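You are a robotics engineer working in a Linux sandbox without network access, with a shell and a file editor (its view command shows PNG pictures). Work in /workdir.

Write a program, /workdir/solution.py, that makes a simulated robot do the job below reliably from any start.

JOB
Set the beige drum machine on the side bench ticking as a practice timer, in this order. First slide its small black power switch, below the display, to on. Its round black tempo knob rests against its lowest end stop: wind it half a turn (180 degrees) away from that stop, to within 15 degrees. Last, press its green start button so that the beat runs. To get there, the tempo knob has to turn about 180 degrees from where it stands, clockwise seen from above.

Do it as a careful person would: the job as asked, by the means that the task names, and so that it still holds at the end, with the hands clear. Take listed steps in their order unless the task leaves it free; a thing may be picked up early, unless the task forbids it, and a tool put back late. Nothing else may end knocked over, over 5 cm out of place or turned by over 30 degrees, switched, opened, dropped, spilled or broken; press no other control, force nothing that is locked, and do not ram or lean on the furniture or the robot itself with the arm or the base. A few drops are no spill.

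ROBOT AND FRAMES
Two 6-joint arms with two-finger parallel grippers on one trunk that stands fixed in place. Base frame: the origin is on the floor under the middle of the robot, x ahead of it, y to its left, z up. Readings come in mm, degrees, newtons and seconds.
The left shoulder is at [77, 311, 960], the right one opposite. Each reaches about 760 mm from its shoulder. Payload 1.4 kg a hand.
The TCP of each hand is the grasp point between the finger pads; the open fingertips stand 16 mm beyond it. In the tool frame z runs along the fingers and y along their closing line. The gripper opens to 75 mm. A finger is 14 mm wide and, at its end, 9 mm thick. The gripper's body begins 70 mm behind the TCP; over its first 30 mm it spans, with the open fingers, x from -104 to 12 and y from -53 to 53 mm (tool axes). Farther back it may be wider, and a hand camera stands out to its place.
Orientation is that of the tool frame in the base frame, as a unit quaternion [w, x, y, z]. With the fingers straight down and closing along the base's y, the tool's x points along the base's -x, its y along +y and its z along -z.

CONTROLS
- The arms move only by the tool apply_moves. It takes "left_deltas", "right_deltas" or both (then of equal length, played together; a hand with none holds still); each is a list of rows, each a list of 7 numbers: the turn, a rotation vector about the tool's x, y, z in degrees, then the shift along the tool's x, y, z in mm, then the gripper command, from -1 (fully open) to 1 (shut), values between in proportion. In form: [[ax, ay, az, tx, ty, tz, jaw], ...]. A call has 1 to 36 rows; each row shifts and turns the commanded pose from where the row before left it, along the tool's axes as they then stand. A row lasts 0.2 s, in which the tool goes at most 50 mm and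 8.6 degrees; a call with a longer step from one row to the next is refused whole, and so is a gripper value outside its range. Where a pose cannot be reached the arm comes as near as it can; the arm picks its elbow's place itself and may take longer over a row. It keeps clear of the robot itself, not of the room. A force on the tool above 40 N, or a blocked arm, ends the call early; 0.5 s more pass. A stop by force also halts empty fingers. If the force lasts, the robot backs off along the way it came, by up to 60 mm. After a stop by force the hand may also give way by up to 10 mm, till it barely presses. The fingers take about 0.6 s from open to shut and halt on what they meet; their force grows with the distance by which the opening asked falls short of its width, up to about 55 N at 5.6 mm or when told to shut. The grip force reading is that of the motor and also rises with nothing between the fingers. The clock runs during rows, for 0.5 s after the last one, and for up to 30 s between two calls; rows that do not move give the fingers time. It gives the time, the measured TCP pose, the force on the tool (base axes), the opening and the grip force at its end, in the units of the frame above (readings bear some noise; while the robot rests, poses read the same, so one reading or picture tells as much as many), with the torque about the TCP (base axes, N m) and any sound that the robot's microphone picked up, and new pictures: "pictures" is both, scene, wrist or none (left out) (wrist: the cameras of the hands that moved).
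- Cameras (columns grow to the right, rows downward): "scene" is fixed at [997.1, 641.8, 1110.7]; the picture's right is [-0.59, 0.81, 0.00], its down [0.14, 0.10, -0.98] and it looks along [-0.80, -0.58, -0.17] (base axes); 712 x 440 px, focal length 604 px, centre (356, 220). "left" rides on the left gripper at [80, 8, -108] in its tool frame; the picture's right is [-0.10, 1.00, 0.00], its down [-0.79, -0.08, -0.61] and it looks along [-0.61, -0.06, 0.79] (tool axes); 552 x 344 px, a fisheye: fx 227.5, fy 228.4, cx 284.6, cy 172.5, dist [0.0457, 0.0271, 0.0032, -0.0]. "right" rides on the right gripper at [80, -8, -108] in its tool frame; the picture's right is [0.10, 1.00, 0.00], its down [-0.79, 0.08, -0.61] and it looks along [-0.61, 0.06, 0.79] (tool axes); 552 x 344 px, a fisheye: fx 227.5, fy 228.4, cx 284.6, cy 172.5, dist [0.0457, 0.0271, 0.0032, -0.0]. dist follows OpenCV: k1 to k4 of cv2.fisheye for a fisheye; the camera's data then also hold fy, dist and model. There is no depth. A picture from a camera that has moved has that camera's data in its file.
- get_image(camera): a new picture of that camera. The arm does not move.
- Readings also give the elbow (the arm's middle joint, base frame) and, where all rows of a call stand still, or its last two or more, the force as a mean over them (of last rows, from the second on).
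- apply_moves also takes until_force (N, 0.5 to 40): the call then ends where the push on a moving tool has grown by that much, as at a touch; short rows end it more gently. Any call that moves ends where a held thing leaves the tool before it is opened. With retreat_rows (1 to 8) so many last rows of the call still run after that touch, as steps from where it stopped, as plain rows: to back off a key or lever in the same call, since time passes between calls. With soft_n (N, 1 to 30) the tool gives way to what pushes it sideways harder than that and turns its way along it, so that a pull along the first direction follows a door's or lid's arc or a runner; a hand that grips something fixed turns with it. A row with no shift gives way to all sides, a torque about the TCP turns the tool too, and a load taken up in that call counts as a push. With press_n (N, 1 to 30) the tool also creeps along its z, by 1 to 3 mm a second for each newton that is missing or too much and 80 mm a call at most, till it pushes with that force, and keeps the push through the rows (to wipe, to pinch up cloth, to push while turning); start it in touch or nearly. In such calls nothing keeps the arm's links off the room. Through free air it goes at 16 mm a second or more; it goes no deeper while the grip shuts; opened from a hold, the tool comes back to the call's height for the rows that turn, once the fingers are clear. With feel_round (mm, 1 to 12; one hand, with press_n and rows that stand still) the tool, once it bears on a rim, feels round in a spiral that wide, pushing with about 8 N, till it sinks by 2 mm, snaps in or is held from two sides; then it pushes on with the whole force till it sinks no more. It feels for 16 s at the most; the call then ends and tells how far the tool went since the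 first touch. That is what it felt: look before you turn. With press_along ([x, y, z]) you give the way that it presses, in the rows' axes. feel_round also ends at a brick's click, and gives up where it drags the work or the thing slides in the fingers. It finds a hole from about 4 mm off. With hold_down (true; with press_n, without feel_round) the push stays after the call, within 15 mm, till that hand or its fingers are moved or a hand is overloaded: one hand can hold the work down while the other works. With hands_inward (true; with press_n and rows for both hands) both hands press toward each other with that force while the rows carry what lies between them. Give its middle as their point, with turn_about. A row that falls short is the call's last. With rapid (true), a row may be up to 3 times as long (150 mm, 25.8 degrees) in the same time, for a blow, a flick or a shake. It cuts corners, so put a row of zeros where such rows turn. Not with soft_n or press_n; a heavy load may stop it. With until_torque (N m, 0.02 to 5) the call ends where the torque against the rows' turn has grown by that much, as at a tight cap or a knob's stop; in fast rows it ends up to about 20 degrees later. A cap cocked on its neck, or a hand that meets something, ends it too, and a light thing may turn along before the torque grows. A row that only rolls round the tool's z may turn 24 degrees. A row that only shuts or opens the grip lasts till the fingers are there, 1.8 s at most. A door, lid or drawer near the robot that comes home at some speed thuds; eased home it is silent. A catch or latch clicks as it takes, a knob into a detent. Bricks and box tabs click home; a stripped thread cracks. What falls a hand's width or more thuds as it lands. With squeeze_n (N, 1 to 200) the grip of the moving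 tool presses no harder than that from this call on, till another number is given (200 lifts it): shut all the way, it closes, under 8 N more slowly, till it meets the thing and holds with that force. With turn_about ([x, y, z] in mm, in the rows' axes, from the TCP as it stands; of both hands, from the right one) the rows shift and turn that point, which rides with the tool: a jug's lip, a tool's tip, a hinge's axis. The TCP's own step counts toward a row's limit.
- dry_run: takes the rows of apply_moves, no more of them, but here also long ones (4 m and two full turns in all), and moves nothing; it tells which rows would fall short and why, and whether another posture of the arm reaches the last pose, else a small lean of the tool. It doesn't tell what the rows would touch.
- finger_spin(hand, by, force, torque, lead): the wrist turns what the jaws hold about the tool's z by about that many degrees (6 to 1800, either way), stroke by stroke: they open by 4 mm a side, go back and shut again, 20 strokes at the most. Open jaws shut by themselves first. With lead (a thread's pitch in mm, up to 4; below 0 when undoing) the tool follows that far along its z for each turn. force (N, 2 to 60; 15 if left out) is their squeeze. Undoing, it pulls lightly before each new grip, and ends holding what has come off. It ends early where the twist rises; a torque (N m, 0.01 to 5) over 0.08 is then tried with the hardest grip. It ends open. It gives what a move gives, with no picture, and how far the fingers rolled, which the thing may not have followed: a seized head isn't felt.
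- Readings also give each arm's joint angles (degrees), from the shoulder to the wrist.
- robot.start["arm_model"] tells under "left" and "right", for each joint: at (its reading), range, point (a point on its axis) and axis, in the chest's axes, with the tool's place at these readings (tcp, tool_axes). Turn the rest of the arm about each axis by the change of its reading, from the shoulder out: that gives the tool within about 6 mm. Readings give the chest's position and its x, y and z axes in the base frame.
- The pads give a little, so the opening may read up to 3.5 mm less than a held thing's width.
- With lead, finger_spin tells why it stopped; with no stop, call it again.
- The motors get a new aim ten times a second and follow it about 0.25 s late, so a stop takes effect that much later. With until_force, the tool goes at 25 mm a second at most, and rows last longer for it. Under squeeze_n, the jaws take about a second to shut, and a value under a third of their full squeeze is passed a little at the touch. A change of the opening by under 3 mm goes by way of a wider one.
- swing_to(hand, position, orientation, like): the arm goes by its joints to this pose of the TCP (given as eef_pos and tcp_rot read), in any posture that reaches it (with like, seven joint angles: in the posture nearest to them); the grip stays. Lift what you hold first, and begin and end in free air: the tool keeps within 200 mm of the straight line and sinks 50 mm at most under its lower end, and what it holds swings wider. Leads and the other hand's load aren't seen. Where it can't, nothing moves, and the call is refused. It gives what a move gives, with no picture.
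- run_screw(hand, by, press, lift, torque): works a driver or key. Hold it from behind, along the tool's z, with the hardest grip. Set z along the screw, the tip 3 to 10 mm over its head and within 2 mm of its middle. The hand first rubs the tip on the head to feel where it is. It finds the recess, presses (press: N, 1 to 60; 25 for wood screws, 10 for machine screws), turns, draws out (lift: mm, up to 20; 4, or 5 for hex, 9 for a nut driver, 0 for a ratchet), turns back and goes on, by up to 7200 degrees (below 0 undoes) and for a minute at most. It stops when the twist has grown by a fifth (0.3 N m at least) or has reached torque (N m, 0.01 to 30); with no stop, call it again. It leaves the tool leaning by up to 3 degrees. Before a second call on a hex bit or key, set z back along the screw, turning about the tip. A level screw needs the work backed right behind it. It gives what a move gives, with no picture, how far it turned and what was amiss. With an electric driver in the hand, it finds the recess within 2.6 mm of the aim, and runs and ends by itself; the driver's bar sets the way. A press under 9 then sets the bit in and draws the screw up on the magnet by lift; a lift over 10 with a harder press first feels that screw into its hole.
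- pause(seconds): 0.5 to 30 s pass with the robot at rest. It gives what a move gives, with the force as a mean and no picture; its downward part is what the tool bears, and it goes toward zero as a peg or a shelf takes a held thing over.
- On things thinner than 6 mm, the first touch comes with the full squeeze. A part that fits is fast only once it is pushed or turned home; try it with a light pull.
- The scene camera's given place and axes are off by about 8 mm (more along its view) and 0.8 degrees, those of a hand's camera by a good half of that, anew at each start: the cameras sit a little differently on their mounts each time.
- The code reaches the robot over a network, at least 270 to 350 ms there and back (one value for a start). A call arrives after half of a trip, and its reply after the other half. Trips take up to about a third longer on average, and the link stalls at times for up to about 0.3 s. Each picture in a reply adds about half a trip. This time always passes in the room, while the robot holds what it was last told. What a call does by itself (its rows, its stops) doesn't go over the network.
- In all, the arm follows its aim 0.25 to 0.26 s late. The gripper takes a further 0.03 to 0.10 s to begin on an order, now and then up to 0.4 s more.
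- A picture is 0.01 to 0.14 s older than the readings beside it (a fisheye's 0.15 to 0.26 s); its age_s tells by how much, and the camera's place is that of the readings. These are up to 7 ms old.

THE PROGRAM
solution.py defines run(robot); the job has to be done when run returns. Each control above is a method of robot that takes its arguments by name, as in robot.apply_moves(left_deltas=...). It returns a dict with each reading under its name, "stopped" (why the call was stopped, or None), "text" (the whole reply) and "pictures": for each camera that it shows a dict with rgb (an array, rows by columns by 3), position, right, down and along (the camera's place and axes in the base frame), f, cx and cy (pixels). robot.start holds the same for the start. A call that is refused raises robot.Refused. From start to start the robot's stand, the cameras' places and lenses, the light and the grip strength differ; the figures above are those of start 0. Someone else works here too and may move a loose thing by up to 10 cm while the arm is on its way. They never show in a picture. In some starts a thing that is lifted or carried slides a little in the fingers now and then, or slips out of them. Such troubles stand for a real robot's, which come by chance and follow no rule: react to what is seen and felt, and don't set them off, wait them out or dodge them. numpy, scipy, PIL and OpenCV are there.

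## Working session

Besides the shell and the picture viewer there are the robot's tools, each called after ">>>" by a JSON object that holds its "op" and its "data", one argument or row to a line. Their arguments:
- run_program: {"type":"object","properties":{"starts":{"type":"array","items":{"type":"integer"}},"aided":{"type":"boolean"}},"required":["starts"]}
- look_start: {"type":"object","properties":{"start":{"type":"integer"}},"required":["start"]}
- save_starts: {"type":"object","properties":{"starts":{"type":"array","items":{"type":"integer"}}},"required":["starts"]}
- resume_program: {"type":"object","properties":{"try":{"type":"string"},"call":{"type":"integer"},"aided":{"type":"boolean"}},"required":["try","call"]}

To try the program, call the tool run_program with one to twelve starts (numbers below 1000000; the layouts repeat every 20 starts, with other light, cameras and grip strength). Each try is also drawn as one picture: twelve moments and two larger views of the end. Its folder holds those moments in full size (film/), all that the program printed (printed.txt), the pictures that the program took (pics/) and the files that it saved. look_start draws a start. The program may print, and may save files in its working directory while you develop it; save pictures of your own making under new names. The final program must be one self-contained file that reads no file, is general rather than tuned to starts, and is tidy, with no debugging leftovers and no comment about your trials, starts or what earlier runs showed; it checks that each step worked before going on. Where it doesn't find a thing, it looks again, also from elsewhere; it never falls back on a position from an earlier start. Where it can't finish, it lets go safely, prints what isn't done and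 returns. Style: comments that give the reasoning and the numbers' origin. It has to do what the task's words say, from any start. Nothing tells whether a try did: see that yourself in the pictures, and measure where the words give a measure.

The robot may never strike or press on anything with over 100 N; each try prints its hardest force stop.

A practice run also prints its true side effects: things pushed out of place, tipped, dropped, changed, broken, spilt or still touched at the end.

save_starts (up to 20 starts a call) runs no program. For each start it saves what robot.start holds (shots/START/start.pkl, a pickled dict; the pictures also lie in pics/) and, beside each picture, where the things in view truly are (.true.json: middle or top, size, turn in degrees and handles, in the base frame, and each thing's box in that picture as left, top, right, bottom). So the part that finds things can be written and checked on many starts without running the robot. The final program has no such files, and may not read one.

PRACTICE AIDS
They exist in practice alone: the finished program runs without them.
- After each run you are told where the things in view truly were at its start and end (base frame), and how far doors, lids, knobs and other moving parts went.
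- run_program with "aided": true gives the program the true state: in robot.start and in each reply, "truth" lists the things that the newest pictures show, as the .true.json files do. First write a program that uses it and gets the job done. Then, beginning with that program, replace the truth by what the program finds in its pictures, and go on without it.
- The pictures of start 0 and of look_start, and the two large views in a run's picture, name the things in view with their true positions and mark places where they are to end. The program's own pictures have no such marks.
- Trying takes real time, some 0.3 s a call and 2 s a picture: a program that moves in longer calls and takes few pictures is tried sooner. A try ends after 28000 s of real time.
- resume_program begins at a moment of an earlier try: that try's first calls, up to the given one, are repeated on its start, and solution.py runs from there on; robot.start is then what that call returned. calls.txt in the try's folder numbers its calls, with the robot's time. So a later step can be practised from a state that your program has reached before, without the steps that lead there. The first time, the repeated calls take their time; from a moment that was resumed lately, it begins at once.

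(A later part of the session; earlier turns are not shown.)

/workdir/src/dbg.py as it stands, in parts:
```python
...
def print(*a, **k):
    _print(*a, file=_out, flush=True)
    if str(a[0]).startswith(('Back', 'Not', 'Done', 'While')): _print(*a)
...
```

```bash
cd /workdir && cat src/p2.py
```

```text
# ------------------------------------------------------ reading the controls


def patch(picture, view, x, y, z):
    """The colours at a grid of places on the panel, one row a place."""
    x, y = (axis.ravel() for axis in np.meshgrid(x, y))
    pixels = project(picture, view, np.c_[x, y, np.full(len(x), z)])
    return np.transpose([sample(np.float32(picture["rgb"][..., k]), pixels) for k in range(3)])


def switch_slide(picture, view):
    """How far the switch stands from OFF: where a nub-sized patch is darkest."""
    x, y, half_x, _, height = SWITCH
    slides = np.arange(-3, SWITCH_TRAVEL + 3.1, 0.25)
    nub = x + np.linspace(-half_x, half_x, 9)
    shades = [patch(picture, view, nub + s, y + np.arange(-2, 3), height / 2).mean() for s in slides]
    return slides[np.argmin(shades)]


def display_lit(picture, view):
    """Whether the display glows: it is then about as bright as the beige below it."""
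    x, y, half_x, half_y, height = DISPLAY
    span = np.linspace(-0.8, 0.8, 20)
    glass = patch(picture, view, x + half_x * span, y + half_y * span, height)
    beige = patch(picture, view, x + half_x * span, y - half_y - 4 + span, 0)
    # The upper quartile leaves out the lettering and the fingers.
    display_lit.last = np.percentile(glass.mean(1), 75) / np.percentile(beige.mean(1), 75)
    return np.percentile(glass.mean(1), 75) > 0.7 * np.percentile(beige.mean(1), 75)


def pointer_angle(picture, view):
    """The direction of the white line on the knob, anticlockwise from the panel's x."""
    x, y, inner, outer, height = POINTER
    angles = np.arange(360)
    rays = np.linspace(inner, outer, 12)[:, None] * np.exp(1j * np.radians(angles))
    points = np.dstack([x + rays.real, y + rays.imag, np.full(rays.shape, height)])
    shades = sample(brightness(picture), project(picture, view, points)).mean(0)
    shades = gaussian_filter1d(shades, 4, mode="wrap")
    if not shades.max() > 1.5 * np.median(shades):
        raise Unfinished("the knob's pointer cannot be made out")
    return angles[shades.argmax()]


def lamp_lit(picture, view):
    """Whether the lamp beside the display glows, as it does while the beat runs."""
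    span = np.arange(-5, 5.1, 0.25)
    radius = np.hypot(*np.meshgrid(span, span)).ravel()
    red = patch(picture, view, LAMP[0] + span, LAMP[1] + span, 0.5)[:, 0]
    if not np.isfinite(red).all():
        raise Unfinished("the run lamp is out of view")
    # Off, its dark dot takes a fifth of the red from a disc that also holds
    # its blur. Lit, it is at least as red as the beige round it.
    return red[radius < 2.5].mean() > 0.93 * red[radius > 4].mean()


# ------------------------------------------------------------------- the arm

SHOULDER, ELBOW = 1, 2  # the joints that lift the arm
# The TCP lies 44 mm off the roll axis and 250 mm below the wrist. Leaning out
# by that ratio sets the wrist right over the fingertips, so the hand can turn
# on the spot while the heavy joints rest.
LEAN = 10.0
CAMERA = np.array([80.0, 0.0, -108.0])  # in tool axes: as the hand leans out, it nears the panel
FINGERS_DOWN = np.diag([-1.0, 1.0, -1.0])
# Friction lets the tip rest anywhere within about 2.5 mm sideways and 8 mm in
# height of its aim, by the way each joint last turned. So a fine move always
# ends with the same run, from this offset (outward from the shoulder, to the
# left, up), which spans that slack: the lag then repeats within a millimetre.
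RUN_IN = np.array([-7.0, 4.0, 16.0])
# Hand straight ahead of its own shoulder, at the height at which it starts.
PARKED = np.array([0.0, 5.0, 90.0, 85.0, 90.0, 0.0])
# Other places to look from at that height: inward, farther ahead, outward.
LOOKOUTS = np.array([[35.0, 5, 90, 85, 90, 0], [20, 20, 70, 75, 90, 0], [-25, 5, 90, 85, 90, 0]])


def tip_place(tool):
    """Where the fingertips' middle is, with the height of their lowest corner."""
    corners = apply(tool, np.array([FINGER_BACK[0], FINGER_PAD[0]]) * [1, 0, 1])
    return np.r_[corners[:, :2].mean(0), corners[:, 2].min()]


class Arm:
    """One arm, steered by its camera toward places in the panel's frame."""

    def __init__(self, robot, side):
        self.robot, self.side = robot, side
        model = robot.start["arm_model"][side]
        self.real = np.any(model["axis"], axis=1)  # one of the seven joints is a dummy
        self.rest, self.points, self.axes, limits = (
            np.array(model[key], float)[self.real] for key in ("at", "point", "axis", "range"))
        self.axes /= np.linalg.norm(self.axes, axis=1, keepdims=True)
        self.low, self.high = limits[:, 0] + 4, limits[:, 1] - 4  # room for the lag
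        self.low[ELBOW] = 45.0  # a straighter elbow magnifies every error
        self.chest = pose(np.transpose(robot.start["chest axes"]), robot.start["chest position"])
        self.tcp = pose(Rotation.from_matrix(np.transpose(model["tool_axes"])).as_matrix(), model["tcp"])
        self.shoulder = apply(self.chest, self.points[0])
        self.take(robot.start)
        self.aim = self.joints  # the joint angles last commanded
        self.lag = np.zeros(6)  # aim less readings after the last run-in
        self.opening = FULL_OPENING  # the opening last commanded
        self.offsets = np.zeros(6)  # true joint angles less their readings
        self.panel = None  # its pose in the base frame, as this arm has it
        self.fingers = None  # the tool's view from the hand camera
        self.open_pictures = [robot.start["pictures"][side]]
        self.sight = None  # the last picture and the panel's view in it

    def take(self, reply):
        self.reply = reply
        self.joints = np.array(reply[self.side + "_joint angles"])[self.real]
        self.width = reply[self.side + "_gripper_width"]

    def forward(self, joints):
        """The tool's pose in the base frame at these joint angles."""
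        turns = Rotation.from_rotvec(self.axes * (joints - self.rest)[:, None], degrees=True).as_matrix()
        chain = self.chest
        for rotation, point in zip(turns, self.points):
            chain = chain @ pose(rotation, point - rotation @ point)
        return chain @ self.tcp

    def tool(self, joints=None):
        """The tool's pose in the panel's frame."""
        return inv(self.panel) @ self.forward((self.joints if joints is None else joints) + self.offsets)

    def tip(self):
        return tip_place(self.tool())

    def heading(self):
        """Where the hand faces on the panel: at right angles to its closing line."""
        line = self.tool()[:2, 1]
        return np.degrees(np.arctan2(-line[0], line[1]))

    def bearing(self, point):
        """The heading from the shoulder to a point: the wrist is straight there."""
        way = point[:2] - apply(inv(self.panel), [*self.shoulder[:2], self.panel[2, 3]])[:2]
        return np.degrees(np.arctan2(way[1], way[0]))

    def best_heading(self, point):
        """The heading nearest to the bearing that keeps most of the panel in view.

        The camera sees about 110 mm behind the tip, so the panel's middle may lie 45 mm back.
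        """
        headings = self.bearing(point) + np.array(sorted(range(-90, 91, 5), key=abs))
        return next(heading for heading in headings if (turn("z", -heading) @ point)[0] < 45)

    def solve(self, point, heading, start):
        """Joint angles that set the tip there; the hand leans farther out where the reach needs it."""
        wanted = turn("z", heading) @ turn("y", -LEAN) @ FINGERS_DOWN

        def misfit(joints):
            tool = self.tool(joints)
            return np.r_[tip_place(tool) - point, rotvec(wanted.T @ tool[:3, :3]) * [1, 0.04, 1]]

        start = np.clip(start, self.low + 0.1, self.high - 0.1)
        joints = least_squares(misfit, start, bounds=(self.low, self.high)).x
        tool = self.tool(joints)
        if np.linalg.norm(tip_place(tool) - point) > 1 or apply(tool, CAMERA)[2] < 25:
            raise Unfinished(f"the {self.side} arm cannot reach there")
        return joints

    def shifted(self, joints, shift):
        """Joint angles that carry the tool from these by a shift, without turning it."""
        wanted = inv(pose(np.eye(3), shift) @ self.tool(joints))
        return least_squares(lambda angles: pose_gap(wanted @ self.tool(angles)), joints).x

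    def dipped(self, height):
        """Joint angles that aim the tip at a height by the shoulder alone.

        Against a thing below, this winds the shoulder up like a spring and
        pushes nearly straight down; a straight aim would make the tip skid.
        """
        degree = np.eye(6)[SHOULDER]
        rate = tip_place(self.tool(self.joints + degree))[2] - self.tip()[2]
        return self.joints + degree * (height - self.tip()[2]) / rate

    def route(self, point, heading):
        """Joint goals along a straight way of the tip, 15 degrees of heading apart."""
        start, facing, goals = self.tip(), self.heading(), [self.joints]
        swing = wrap(heading - facing)
        for share in np.linspace(0, 1, int(abs(swing) / 15) + 2)[1:]:
            goals.append(self.solve(start + share * (point - start), facing + share * swing, goals[-1]))
        return goals[1:]

    def move(self, legs=(), pictures="wrist", **options):
        """Go through legs of (joint goal, mm a row), then rest till all is still."""
        poses = [self.forward(self.aim)]
        for goal, pace in legs:
            last, self.aim = self.aim, goal + self.lag
            path = [self.forward(joints) for joints in np.linspace(last, self.aim, 9)]
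            turns, shifts = np.linalg.norm(steps_between(path).reshape(-1, 2, 3), axis=2).max(0)
            # A row may turn 8.6 degrees; slow legs turn more slowly too.
            rows = 8 * max(shifts / pace, turns / min(pace, 7))
            poses += [self.forward(joints) for joints in np.linspace(last, self.aim, int(rows) + 2)[1:]]
        # The arm trails by 0.25 s and a picture is up to 0.26 s old.
        poses += [poses[-1]] * 3
        jaw = float(1 - 2 * self.opening / FULL_OPENING)
        rows = [step + [jaw] for step in steps_between(poses).tolist()]
        while rows:
            batch, rows = rows[:36], rows[36:]
            try:
                self.take(self.robot.apply_moves(
                    **{self.side + "_deltas": batch}, pictures="none" if rows else pictures, **options))
                trouble = self.reply["stopped"] or ("out of reach" in self.reply["text"] and "out of reach")
            except self.robot.Refused as refusal:
                trouble = refusal
            if trouble:
                self.aim, self.lag = self.joints, np.zeros(6)
                raise Unfinished(f"the {self.side} arm did not finish a move: {trouble}")

    def grip(self, opening, **options):
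        self.opening = opening
        self.move(**options)

    def see(self):
        """Place the panel, and so the tip on it, from the last reply's picture."""
        picture = self.reply["pictures"][self.side]
        if self.opening == FULL_OPENING:
            self.open_pictures.append(picture)
            fingers = fit_fingers(self.open_pictures, inv(camera_pose(picture)) @ self.forward(self.joints))
            self.fingers = self.fingers if fingers is None else fingers
        if self.fingers is None:
            raise Unfinished(f"the {self.side} camera does not make out its fingers")
        free = free_pixels(picture, self.fingers, self.width)
        # From low down the raised parts hide more than the sketch shows, so a true fit scores less.
        least = 0.6 if apply(self.tool(), CAMERA)[2] > 60 else 0.45
        view = fit_panel(picture, free, self.fingers @ inv(self.tool()), least)
        view = search_panel(picture, free) if view is None else view
        if view is None:
            raise Unfinished(f"the {self.side} camera lost the drum machine")
        self.sight = picture, view
        self.panel = self.forward(self.joints + self.offsets) @ inv(self.fingers) @ view

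    def go(self, point, heading, pace=6.0, trust=1.0):
        """Set the tip on a point by way of the run-in, and see where it got to."""
        run_in = turn("z", self.bearing(point)) @ RUN_IN
        goals = self.route(point + run_in, heading)
        goal = self.solve(point, heading, goals[-1])
        # The repeated corner is a row of rest, so that it is not cut.
        goals[-1:] = [self.shifted(goal, run_in)] * 2
        self.move([(corner, pace) for corner in goals] + [(goal, 4.0)])
        self.lag = self.lag + trust * (self.aim - self.joints - self.lag)
        self.see()

    def settle(self, point, heading, aside, height):
        """Correct by sight till the tip is that near to a point, sideways and in height."""
        for _ in range(10):
            miss = self.tip() - point
            if np.hypot(*miss[:2]) > 15:
                raise Unfinished("the drum machine is no longer under the hand")
            if np.hypot(*miss[:2]) <= aside and abs(miss[2]) <= height and abs(wrap(self.heading() - heading)) < 4:
                return
            # Part of each miss is chance; learning all of it would swing to and fro.
            self.go(point, heading, trust=0.6)
        raise Unfinished(f"the {self.side} hand does not settle on its place")

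    def hover(self, point, heading, opening):
        """Come from anywhere to 25 mm over the panel at a point: twice the knob's height."""
        self.rise(55)
        # Before it has seen the panel itself, an arm may be 40 mm off. It
        # stays back a little, so that the fingers do not hide the panel.
        if self.tip()[2] > 130:
            self.go(np.r_[point[:2], 115] + turn("z", heading) @ [-45, 0, 0], heading, 20)
        # Someone may move the machine meanwhile: follow it at a safe height.
        for _ in range(4):
            self.go(np.r_[point[:2], 55], heading, 15)
            if np.hypot(*(self.tip() - point)[:2]) < 15:
                break
        self.grip(opening, pictures="none")
        self.settle(np.r_[point[:2], 25], heading, 4, 4)

    def rise(self, height):
        """Draw the hand back along its fingers till the tip is that high."""
        tool = self.tool()
        short = height - tip_place(tool)[2]
        if short > 10:
            self.move([(self.shifted(self.joints, short * tool[:3, 2] / tool[2, 2]), 10)], pictures="none")

    def let_go(self):
        """Open by 8 mm a side from what is held: no farther, with other controls near."""
        if self.opening == 0 and self.width > 4:
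            self.grip(min(self.width + 16, FULL_OPENING), pictures="none")

    def park(self):
        """Let go, rise clear of the controls and go home."""
        if np.abs(self.joints - PARKED).max() < 4:
            return
        self.let_go()
        if self.panel is not None:
            self.rise(70)
        self.opening = FULL_OPENING
        self.move([(PARKED, 30)], pictures="none")

    def learn_offsets(self, point, headings):
        """Fit the joints' offsets to what the camera sees at these headings.

        They reach 6 degrees, which would swing the tip 5 mm off its spot
        during a stroke and drag the machine along. Gives the sights taken.
        """
        sights, stands = [], []
        for heading in headings:
            self.settle(point, heading, 8, 8)
            sights.append(self.sight)
            stands.append((self.joints, self.tool()))

        def misfit(x):
            base = inv(self.panel @ nudge(x[6:]))
            gaps = np.array([pose_gap(inv(tool) @ base @ self.forward(joints + x[:6])) for joints, tool in stands])
            # The camera is good to 0.25 degrees and 0.5 mm; offsets are some 3 degrees.
            return np.r_[gaps[:, :3].ravel() / 0.25, gaps[:, 3:].ravel() / 0.5, x[:6] / 3]

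        self.offsets = least_squares(misfit, np.r_[self.offsets, np.zeros(6)]).x[:6]
        self.panel = self.forward(self.joints + self.offsets) @ inv(stands[-1][1])
        return sights


# ------------------------------------------------------------------- the job

WIND = 180.0  # clockwise from the knob's stop
# A third of the 15 degrees allowed; the pointer reads true within about 4.
WIND_TOLERANCE = 5.0
# The hand turns up to half of this to each side: farther round, the fingers
# hide much of the panel from the camera.
LONGEST_STROKE = 66.0
# Enough for switch and knob, which move with a few newtons, and gentle to both.
SQUEEZE = 14.0


def switched_on(sight):
    return switch_slide(*sight) > SWITCH_TRAVEL - 1.5 and display_lit(*sight)


class Job:
    """Each step first reads its control, so a step that broke off can be begun again."""

    def __init__(self, robot):
        self.robot = robot
        self.arms = [Arm(robot, side) for side in ("left", "right")]
        self.working = None  # the arm that is at the machine
        self.stop_angle = None  # the pointer's direction at the knob's stop

    def pictures(self):
        """Ever new pictures of the bench: from where the cameras are, then from elsewhere."""
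        for camera in ("right", "left", "scene"):
            yield self.robot.get_image(camera=camera)["pictures"][camera]
        for arm in self.arms:
            self.withdraw()
            for lookout in LOOKOUTS:
                arm.move([(lookout, 30)])
                yield arm.reply["pictures"][arm.side]

    def locate(self):
        """The panel's pose in the base frame, laid level."""
        for picture in self.pictures():
            view = search_panel(picture, free_pixels(picture))
            if view is not None:
                panel = camera_pose(picture) @ view
                return pose(turn("z", np.degrees(np.arctan2(panel[1, 0], panel[0, 0]))), panel[:3, 3])
        raise Unfinished("the drum machine was not found")

    def arm_for(self, control):
        """The arm whose shoulder is nearest to a control, with the other out of its way."""
        panel = self.locate() if self.working is None else self.working.panel
        place = apply(panel, [*control[:2], 0])
        arm, other = sorted(self.arms, key=lambda arm: np.linalg.norm((arm.shoulder - place)[:2]))
        other.park()
        arm.panel, self.working = panel, arm
        return arm

    def withdraw(self):
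        """Take both hands home; the machine is looked for anew after that."""
        self.working = None
        for arm in self.arms:
            for _ in range(2):  # a move that was stopped is worth one more go
                try:
                    arm.park()
                except Unfinished as why:
                    print("While withdrawing:", why)

    def wound(self, sight):
        """How far the knob stands from its stop; the 90 degrees it cannot reach are split evenly."""
        return (self.stop_angle - pointer_angle(*sight) + 45) % 360 - 45

    def switch_on(self):
        """Shut the fingers over ON: one of them sweeps the nub there, the other ends the push."""
        arm = self.arm_for(SWITCH)
        # A millimetre past ON, to reach the switch's end; and just off the
        # panel, as fingers that rest on it drag the light machine along.
        point = np.array([SWITCH[0] + SWITCH_TRAVEL + 1, SWITCH[1] + 1, 1.6])
        heading = 90 if abs(wrap(arm.bearing(point) - 90)) < 90 else -90
        arm.hover(point, heading, 46)  # leaves 6 mm between finger and nub at OFF
        for _ in range(3):
            if switched_on(arm.sight):
                return
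            arm.settle(point + [0, 0, 9], heading, 3, 4)
            arm.settle(point, heading, 2, 1.2)
            arm.grip(0, pictures="none", squeeze_n=SQUEEZE)
            arm.let_go()
            arm.go(point + [0, 0, 25], heading)
            arm.grip(46)
            arm.see()
        raise Unfinished("the switch does not stay on")

    def wind_knob(self):
        """Turn the knob in strokes, reading its pointer after each."""
        arm = self.arm_for(KNOB)
        # Holds the knob's upper 7 mm and stays above the start button beside it.
        point = np.array([*POINTER[:2], 5.0])
        above = point + [0, 0, 45]  # from lower down, the thin pointer fades into the knob's sheen
        middle = arm.best_heading(point)
        arm.hover(point, middle, 2 * KNOB[2] + 16)
        sights = arm.learn_offsets(above, middle + np.array([0, -30, 30]))
        if self.stop_angle is None:
            angles = np.array([pointer_angle(*sight) for sight in sights])
            self.stop_angle = angles[0] + np.median(wrap(angles - angles[0]))
        for _ in range(7):
            rest = WIND - self.wound(arm.sight)
            if abs(rest) <= WIND_TOLERANCE:
                return
            stroke = rest / np.ceil(abs(rest) / LONGEST_STROKE)
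            arm.settle(point + [0, 0, 18], middle + stroke / 2, 4, 4)
            arm.settle(point, middle + stroke / 2, 2, 1.8)
            arm.grip(0, squeeze_n=SQUEEZE)
            if abs(arm.width - 2 * KNOB[2]) > 3.5:  # what the pads give
                raise Unfinished("the fingers did not close on the knob")
            arm.see()
            arm.move([(goal, 5) for goal in arm.route(arm.tip(), arm.heading() - stroke)], pictures="none")
            arm.let_go()
            arm.go(above, middle)
        raise Unfinished("the knob does not follow the fingers")

    def start_beat(self):
        """Press the button with the shut fingers; each press toggles the beat, so the lamp decides."""
        arm = self.arm_for(BUTTON)
        point = np.array([*BUTTON[:2], BUTTON[3]])
        heading = arm.best_heading(point)
        # The leaning fingers touch with their near corner, 5.5 mm behind the tip's middle.
        point += turn("z", heading) @ [4.5, 0, 0]
        arm.hover(point, heading, 0)
        for _ in range(5):
            if lamp_lit(*arm.sight):
                return
            arm.settle(point + [0, 0, 7], heading, 2, 2)
            # The soft arm gives 0.3 to 0.4 N a millimetre, so 20 mm is twice
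            # the button's 3 N. At 22 mm a second the contact neither
            # chatters, as it does when slow, nor is it struck hard.
            down, up = arm.dipped(point[2] - 20), arm.dipped(point[2] + 30)
            arm.move([(down, 4.5)], pictures="none")
            arm.move([(up, 8)], pictures="none")
            arm.go(point + [0, 0, 23], heading)
        raise Unfinished("the beat does not start")

    def attempt(self, step):
        """Whether a step worked, in up to four goes with a fresh look before each new one."""
        for _ in range(4):
            try:
                step()
                return True
            except Unfinished as why:
                print("Backing off:", why)
                self.withdraw()
        return False


def run(robot):
    job = Job(robot)
    steps = {"slide the power switch to on": job.switch_on,
             "wind the tempo knob half a turn": job.wind_knob,
             "start the beat": job.start_beat}
    left = list(steps)
    while left and job.attempt(steps[left[0]]):
        left.pop(0)
    job.withdraw()
    print("Not done: " + "; ".join(left) if left else "Done: switched on, knob wound half a turn, beat running.")
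```

```bash
cd /workdir && cat dev/final.py && cat src/dbg.py && diff <(cat src/p1.py src/p2.py) solution.py; ls runs | tail -20; cat dev/st.py
```

```text
import re
s=open('src/p1.py').read()+open('src/p2.py').read()
s=''.join(l for l in s.splitlines(True) if not re.match(r'\s*\w+\.last = ',l))
s=s.replace("for k,(score, guess) in enumerate(matches[:8]):","for _, guess in matches[:8]:")
open('solution.py','w').write(s)


# ======== development harness ========
import pickle, sys, traceback, time
np.set_printoptions(precision=1, suppress=True, linewidth=220, sign=' ')
_LOG = []
_print = print
_out = open('trace.txt', 'w')
def print(*a, **k):
    _print(*a, file=_out, flush=True)
    if str(a[0]).startswith(('Back', 'Not', 'Done', 'While')): _print(*a)
_SEEN = set()
class _Proxy:
    def __init__(s, r): s.r = r; s.start = r.start; s.Refused = r.Refused; _LOG.append(dict(reply=r.start))
    def __getattr__(s, n):
        f = getattr(s.r, n)
        def g(*a, **k):
            r = f(*a, **k); _LOG.append(dict(name=n, args=k, reply=r))
            for l in r['text'].split('\n'):
                if not l.startswith(('left', 'right', 'chest', 'time_s', 'truth')): print('   TEXT', len(_LOG) - 1, l[:200])
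            return r
        return g
def _truth(r):
    t = {x['name']: x for x in r.get('truth') or []}
    o = [f"{k[:2]}={t[n]['now']}" for k, n in (('sw', 'drum machine power switch'), ('kn', 'tempo knob'), ('bt', 'start button')) if n in t]
    if 'drum machine' in t: o.append(f"M={t['drum machine']['centre']} {t['drum machine']['yaw']}".replace('.0', ''))
    return ' '.join(o)
def _read(s):
    o = ['%.2f/%.2f' % (fit_panel.last[0], fit_panel.last[2]), 'sl%.1f' % switch_slide(*s.sight), 'D%d' % display_lit(*s.sight)]
    for f in (lambda: 'p%d' % wrap(225 - pointer_angle(*s.sight) - 90).__add__(90), lambda: 'L%d' % lamp_lit(*s.sight)):
        try: o.append(f())
        except Unfinished: o.append('?')
    return ' '.join(o)
_see = Arm.see
def see(s):
    _see(s)
    T = s.tool(); r = s.reply
    _LOG[-1].update(side=s.side, view=s.sight[1], fingers=s.fingers, tool=T, aim=s.aim, joints=s.joints, offsets=s.offsets)
    print(len(_LOG) - 1, s.side[0], 't%.0f' % r['time_s'], 'tip', s.tip(), 'hd %.1f lean %.1f roll %.1f' % (s.heading(), np.degrees(np.arccos(-T[2, 2])), np.degrees(T[2, 1])), 'w %.1f' % s.width,
          'lag', s.aim - s.joints, 'F', np.array(r[s.side + '_wrist_force']), _truth(r), _read(s))
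Arm.see = see
_lo = Arm.learn_offsets
def lo(s, *a):
    o = _lo(s, *a); print('offsets', s.offsets, [pointer_angle(*x) for x in o]); return o
Arm.learn_offsets = lo
_run = run
def run(robot):
    try: _run(_Proxy(robot))
    except Exception: traceback.print_exc(file=sys.stdout)
    sys.stdout = sys.__stdout__ if False else sys.stdout
    pickle.dump(_LOG, open('log.pkl', 'wb'))
249d248
<     fit_panel.last = share, seen.mean(), 0
253d251
<     fit_panel.last = share, seen.mean(), likeness
281c279
<     for k,(score, guess) in enumerate(matches[:8]):
---
>     for _, guess in matches[:8]:
283d280
<         search_panel.last = k, score
324d320
<     fit_fingers.last = share
364d359
<     display_lit.last = np.percentile(glass.mean(1), 75) / np.percentile(beige.mean(1), 75)
018_start13
018_start14
018_start15
019_start13
019_start14
019_start15
020_start15
020_start16
020_start17
021_start123
021_start20
021_start21
021_start22
021_start244
021_start365
021_start486
021_start607
022_start10
022_start22
022_start244
import sys,pickle,glob,re
exec(open('src/p1.py').read()); exec(open('src/p2.py').read())
sys.path.insert(0,'dev'); from mont import mont
np.set_printoptions(precision=2, suppress=True, linewidth=220)
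def rect(e,box,z=0,s=3):
    p=e['reply']['pictures'][e['side']]
    X,Y=np.meshgrid(np.arange(box[0],box[1],1/s),np.arange(box[3],box[2],-1/s))
    uv=project(p,e['view'],np.dstack([X,Y,0*X+z])).astype(np.float32)
    return cv2.remap(p['rgb'],uv[...,0],uv[...,1],cv2.INTER_CUBIC)
ims=[];lab=[]
for f in sorted(glob.glob(sys.argv[1])):
    L=pickle.load(open(f+'/log.pkl','rb')); T=open(f+'/trace.txt').read()
    sc=np.array(re.findall(r'(\d\.\d\d)/(\d\.\d\d) sl',T),float)
    V=[e for e in L if 'view' in e]; tips=np.array([tip_place(e['tool']) for e in V])
    kn=(np.hypot(tips[:,0]-42,tips[:,1]-36)<12); sw=(np.hypot(tips[:,0]+66,tips[:,1]-5)<12)
    print(f[9:],'share %.2f like %.2f'%(*sc.min(0),),'minz sw %.1f knob %.1f'%(tips[sw,2].min(),tips[kn,2].min()),'heard',[h for h in re.findall(r'heard: (.*)',T)],'back',T.count('Backing'),re.findall(r'offsets.*\] \[(.*)\]',T)[0].replace('np.int64','').replace('(','').replace(')',''))
    ims.append(rect(V[-1],(-100,60,-5,55),0.5,2.5)); lab.append(f[9:])
mont(ims,'pics/m1.png',4,1,lab)
```

```bash
cd /workdir && python - <<'E'
s=open('src/p2.py').read()
old='''            # The soft arm gives 0.3 to 0.4 N a millimetre, so 20 mm is twice
            # the button's 3 N. At 22 mm a second the contact neither
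            # chatters, as it does when slow, nor is it struck hard.
'''
new='''            # The soft arm gives 0.3 to 0.4 N a millimetre, so 20 mm is twice
            # the button's 3 N; 22 mm a second is brisk but no blow. A press
            # may miss or count twice, so the lamp is read again after each.
'''
assert old in s; s=s.replace(old,new)
old='''        """Open by 8 mm a side from what is held: no farther, with other controls near."""'''
new='''        """If something is held, open by 8 mm a side: no farther, with other controls near."""'''
assert old in s; s=s.replace(old,new)
open('src/p2.py','w').write(s)
E
python dev/final.py && python - <<'E'
import ast,re
src=open('/workdir/solution.py').read()
t=ast.parse(src)
names=set()
for n in ast.walk(t):
    if isinstance(n,(ast.FunctionDef,ast.ClassDef)): names.add(n.name)
    if isinstance(n,ast.Name) and isinstance(n.ctx,ast.Store): names.add(n.id)
    if isinstance(n,ast.Attribute) and isinstance(n.ctx,ast.Store): names.add(n.attr)
    if isinstance(n,ast.alias): names.add(n.asname or n.name)
    if isinstance(n,ast.arg): names.add(n.arg)
loads={n.id for n in ast.walk(t) if isinstance(n,ast.Name) and isinstance(n.ctx,ast.Load)}|{n.attr for n in ast.walk(t) if isinstance(n,ast.Attribute) and isinstance(n.ctx,ast.Load)}
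print('unused',sorted(names-loads))
print(max(map(len,src.splitlines())), len(src.splitlines()))
print([l for l in src.splitlines() if re.search(r'\bopen\(|pickle|truth|imwrite',l)])
E
```

```text
unused ['_', '__init__', 'run']
115 804
[]
```

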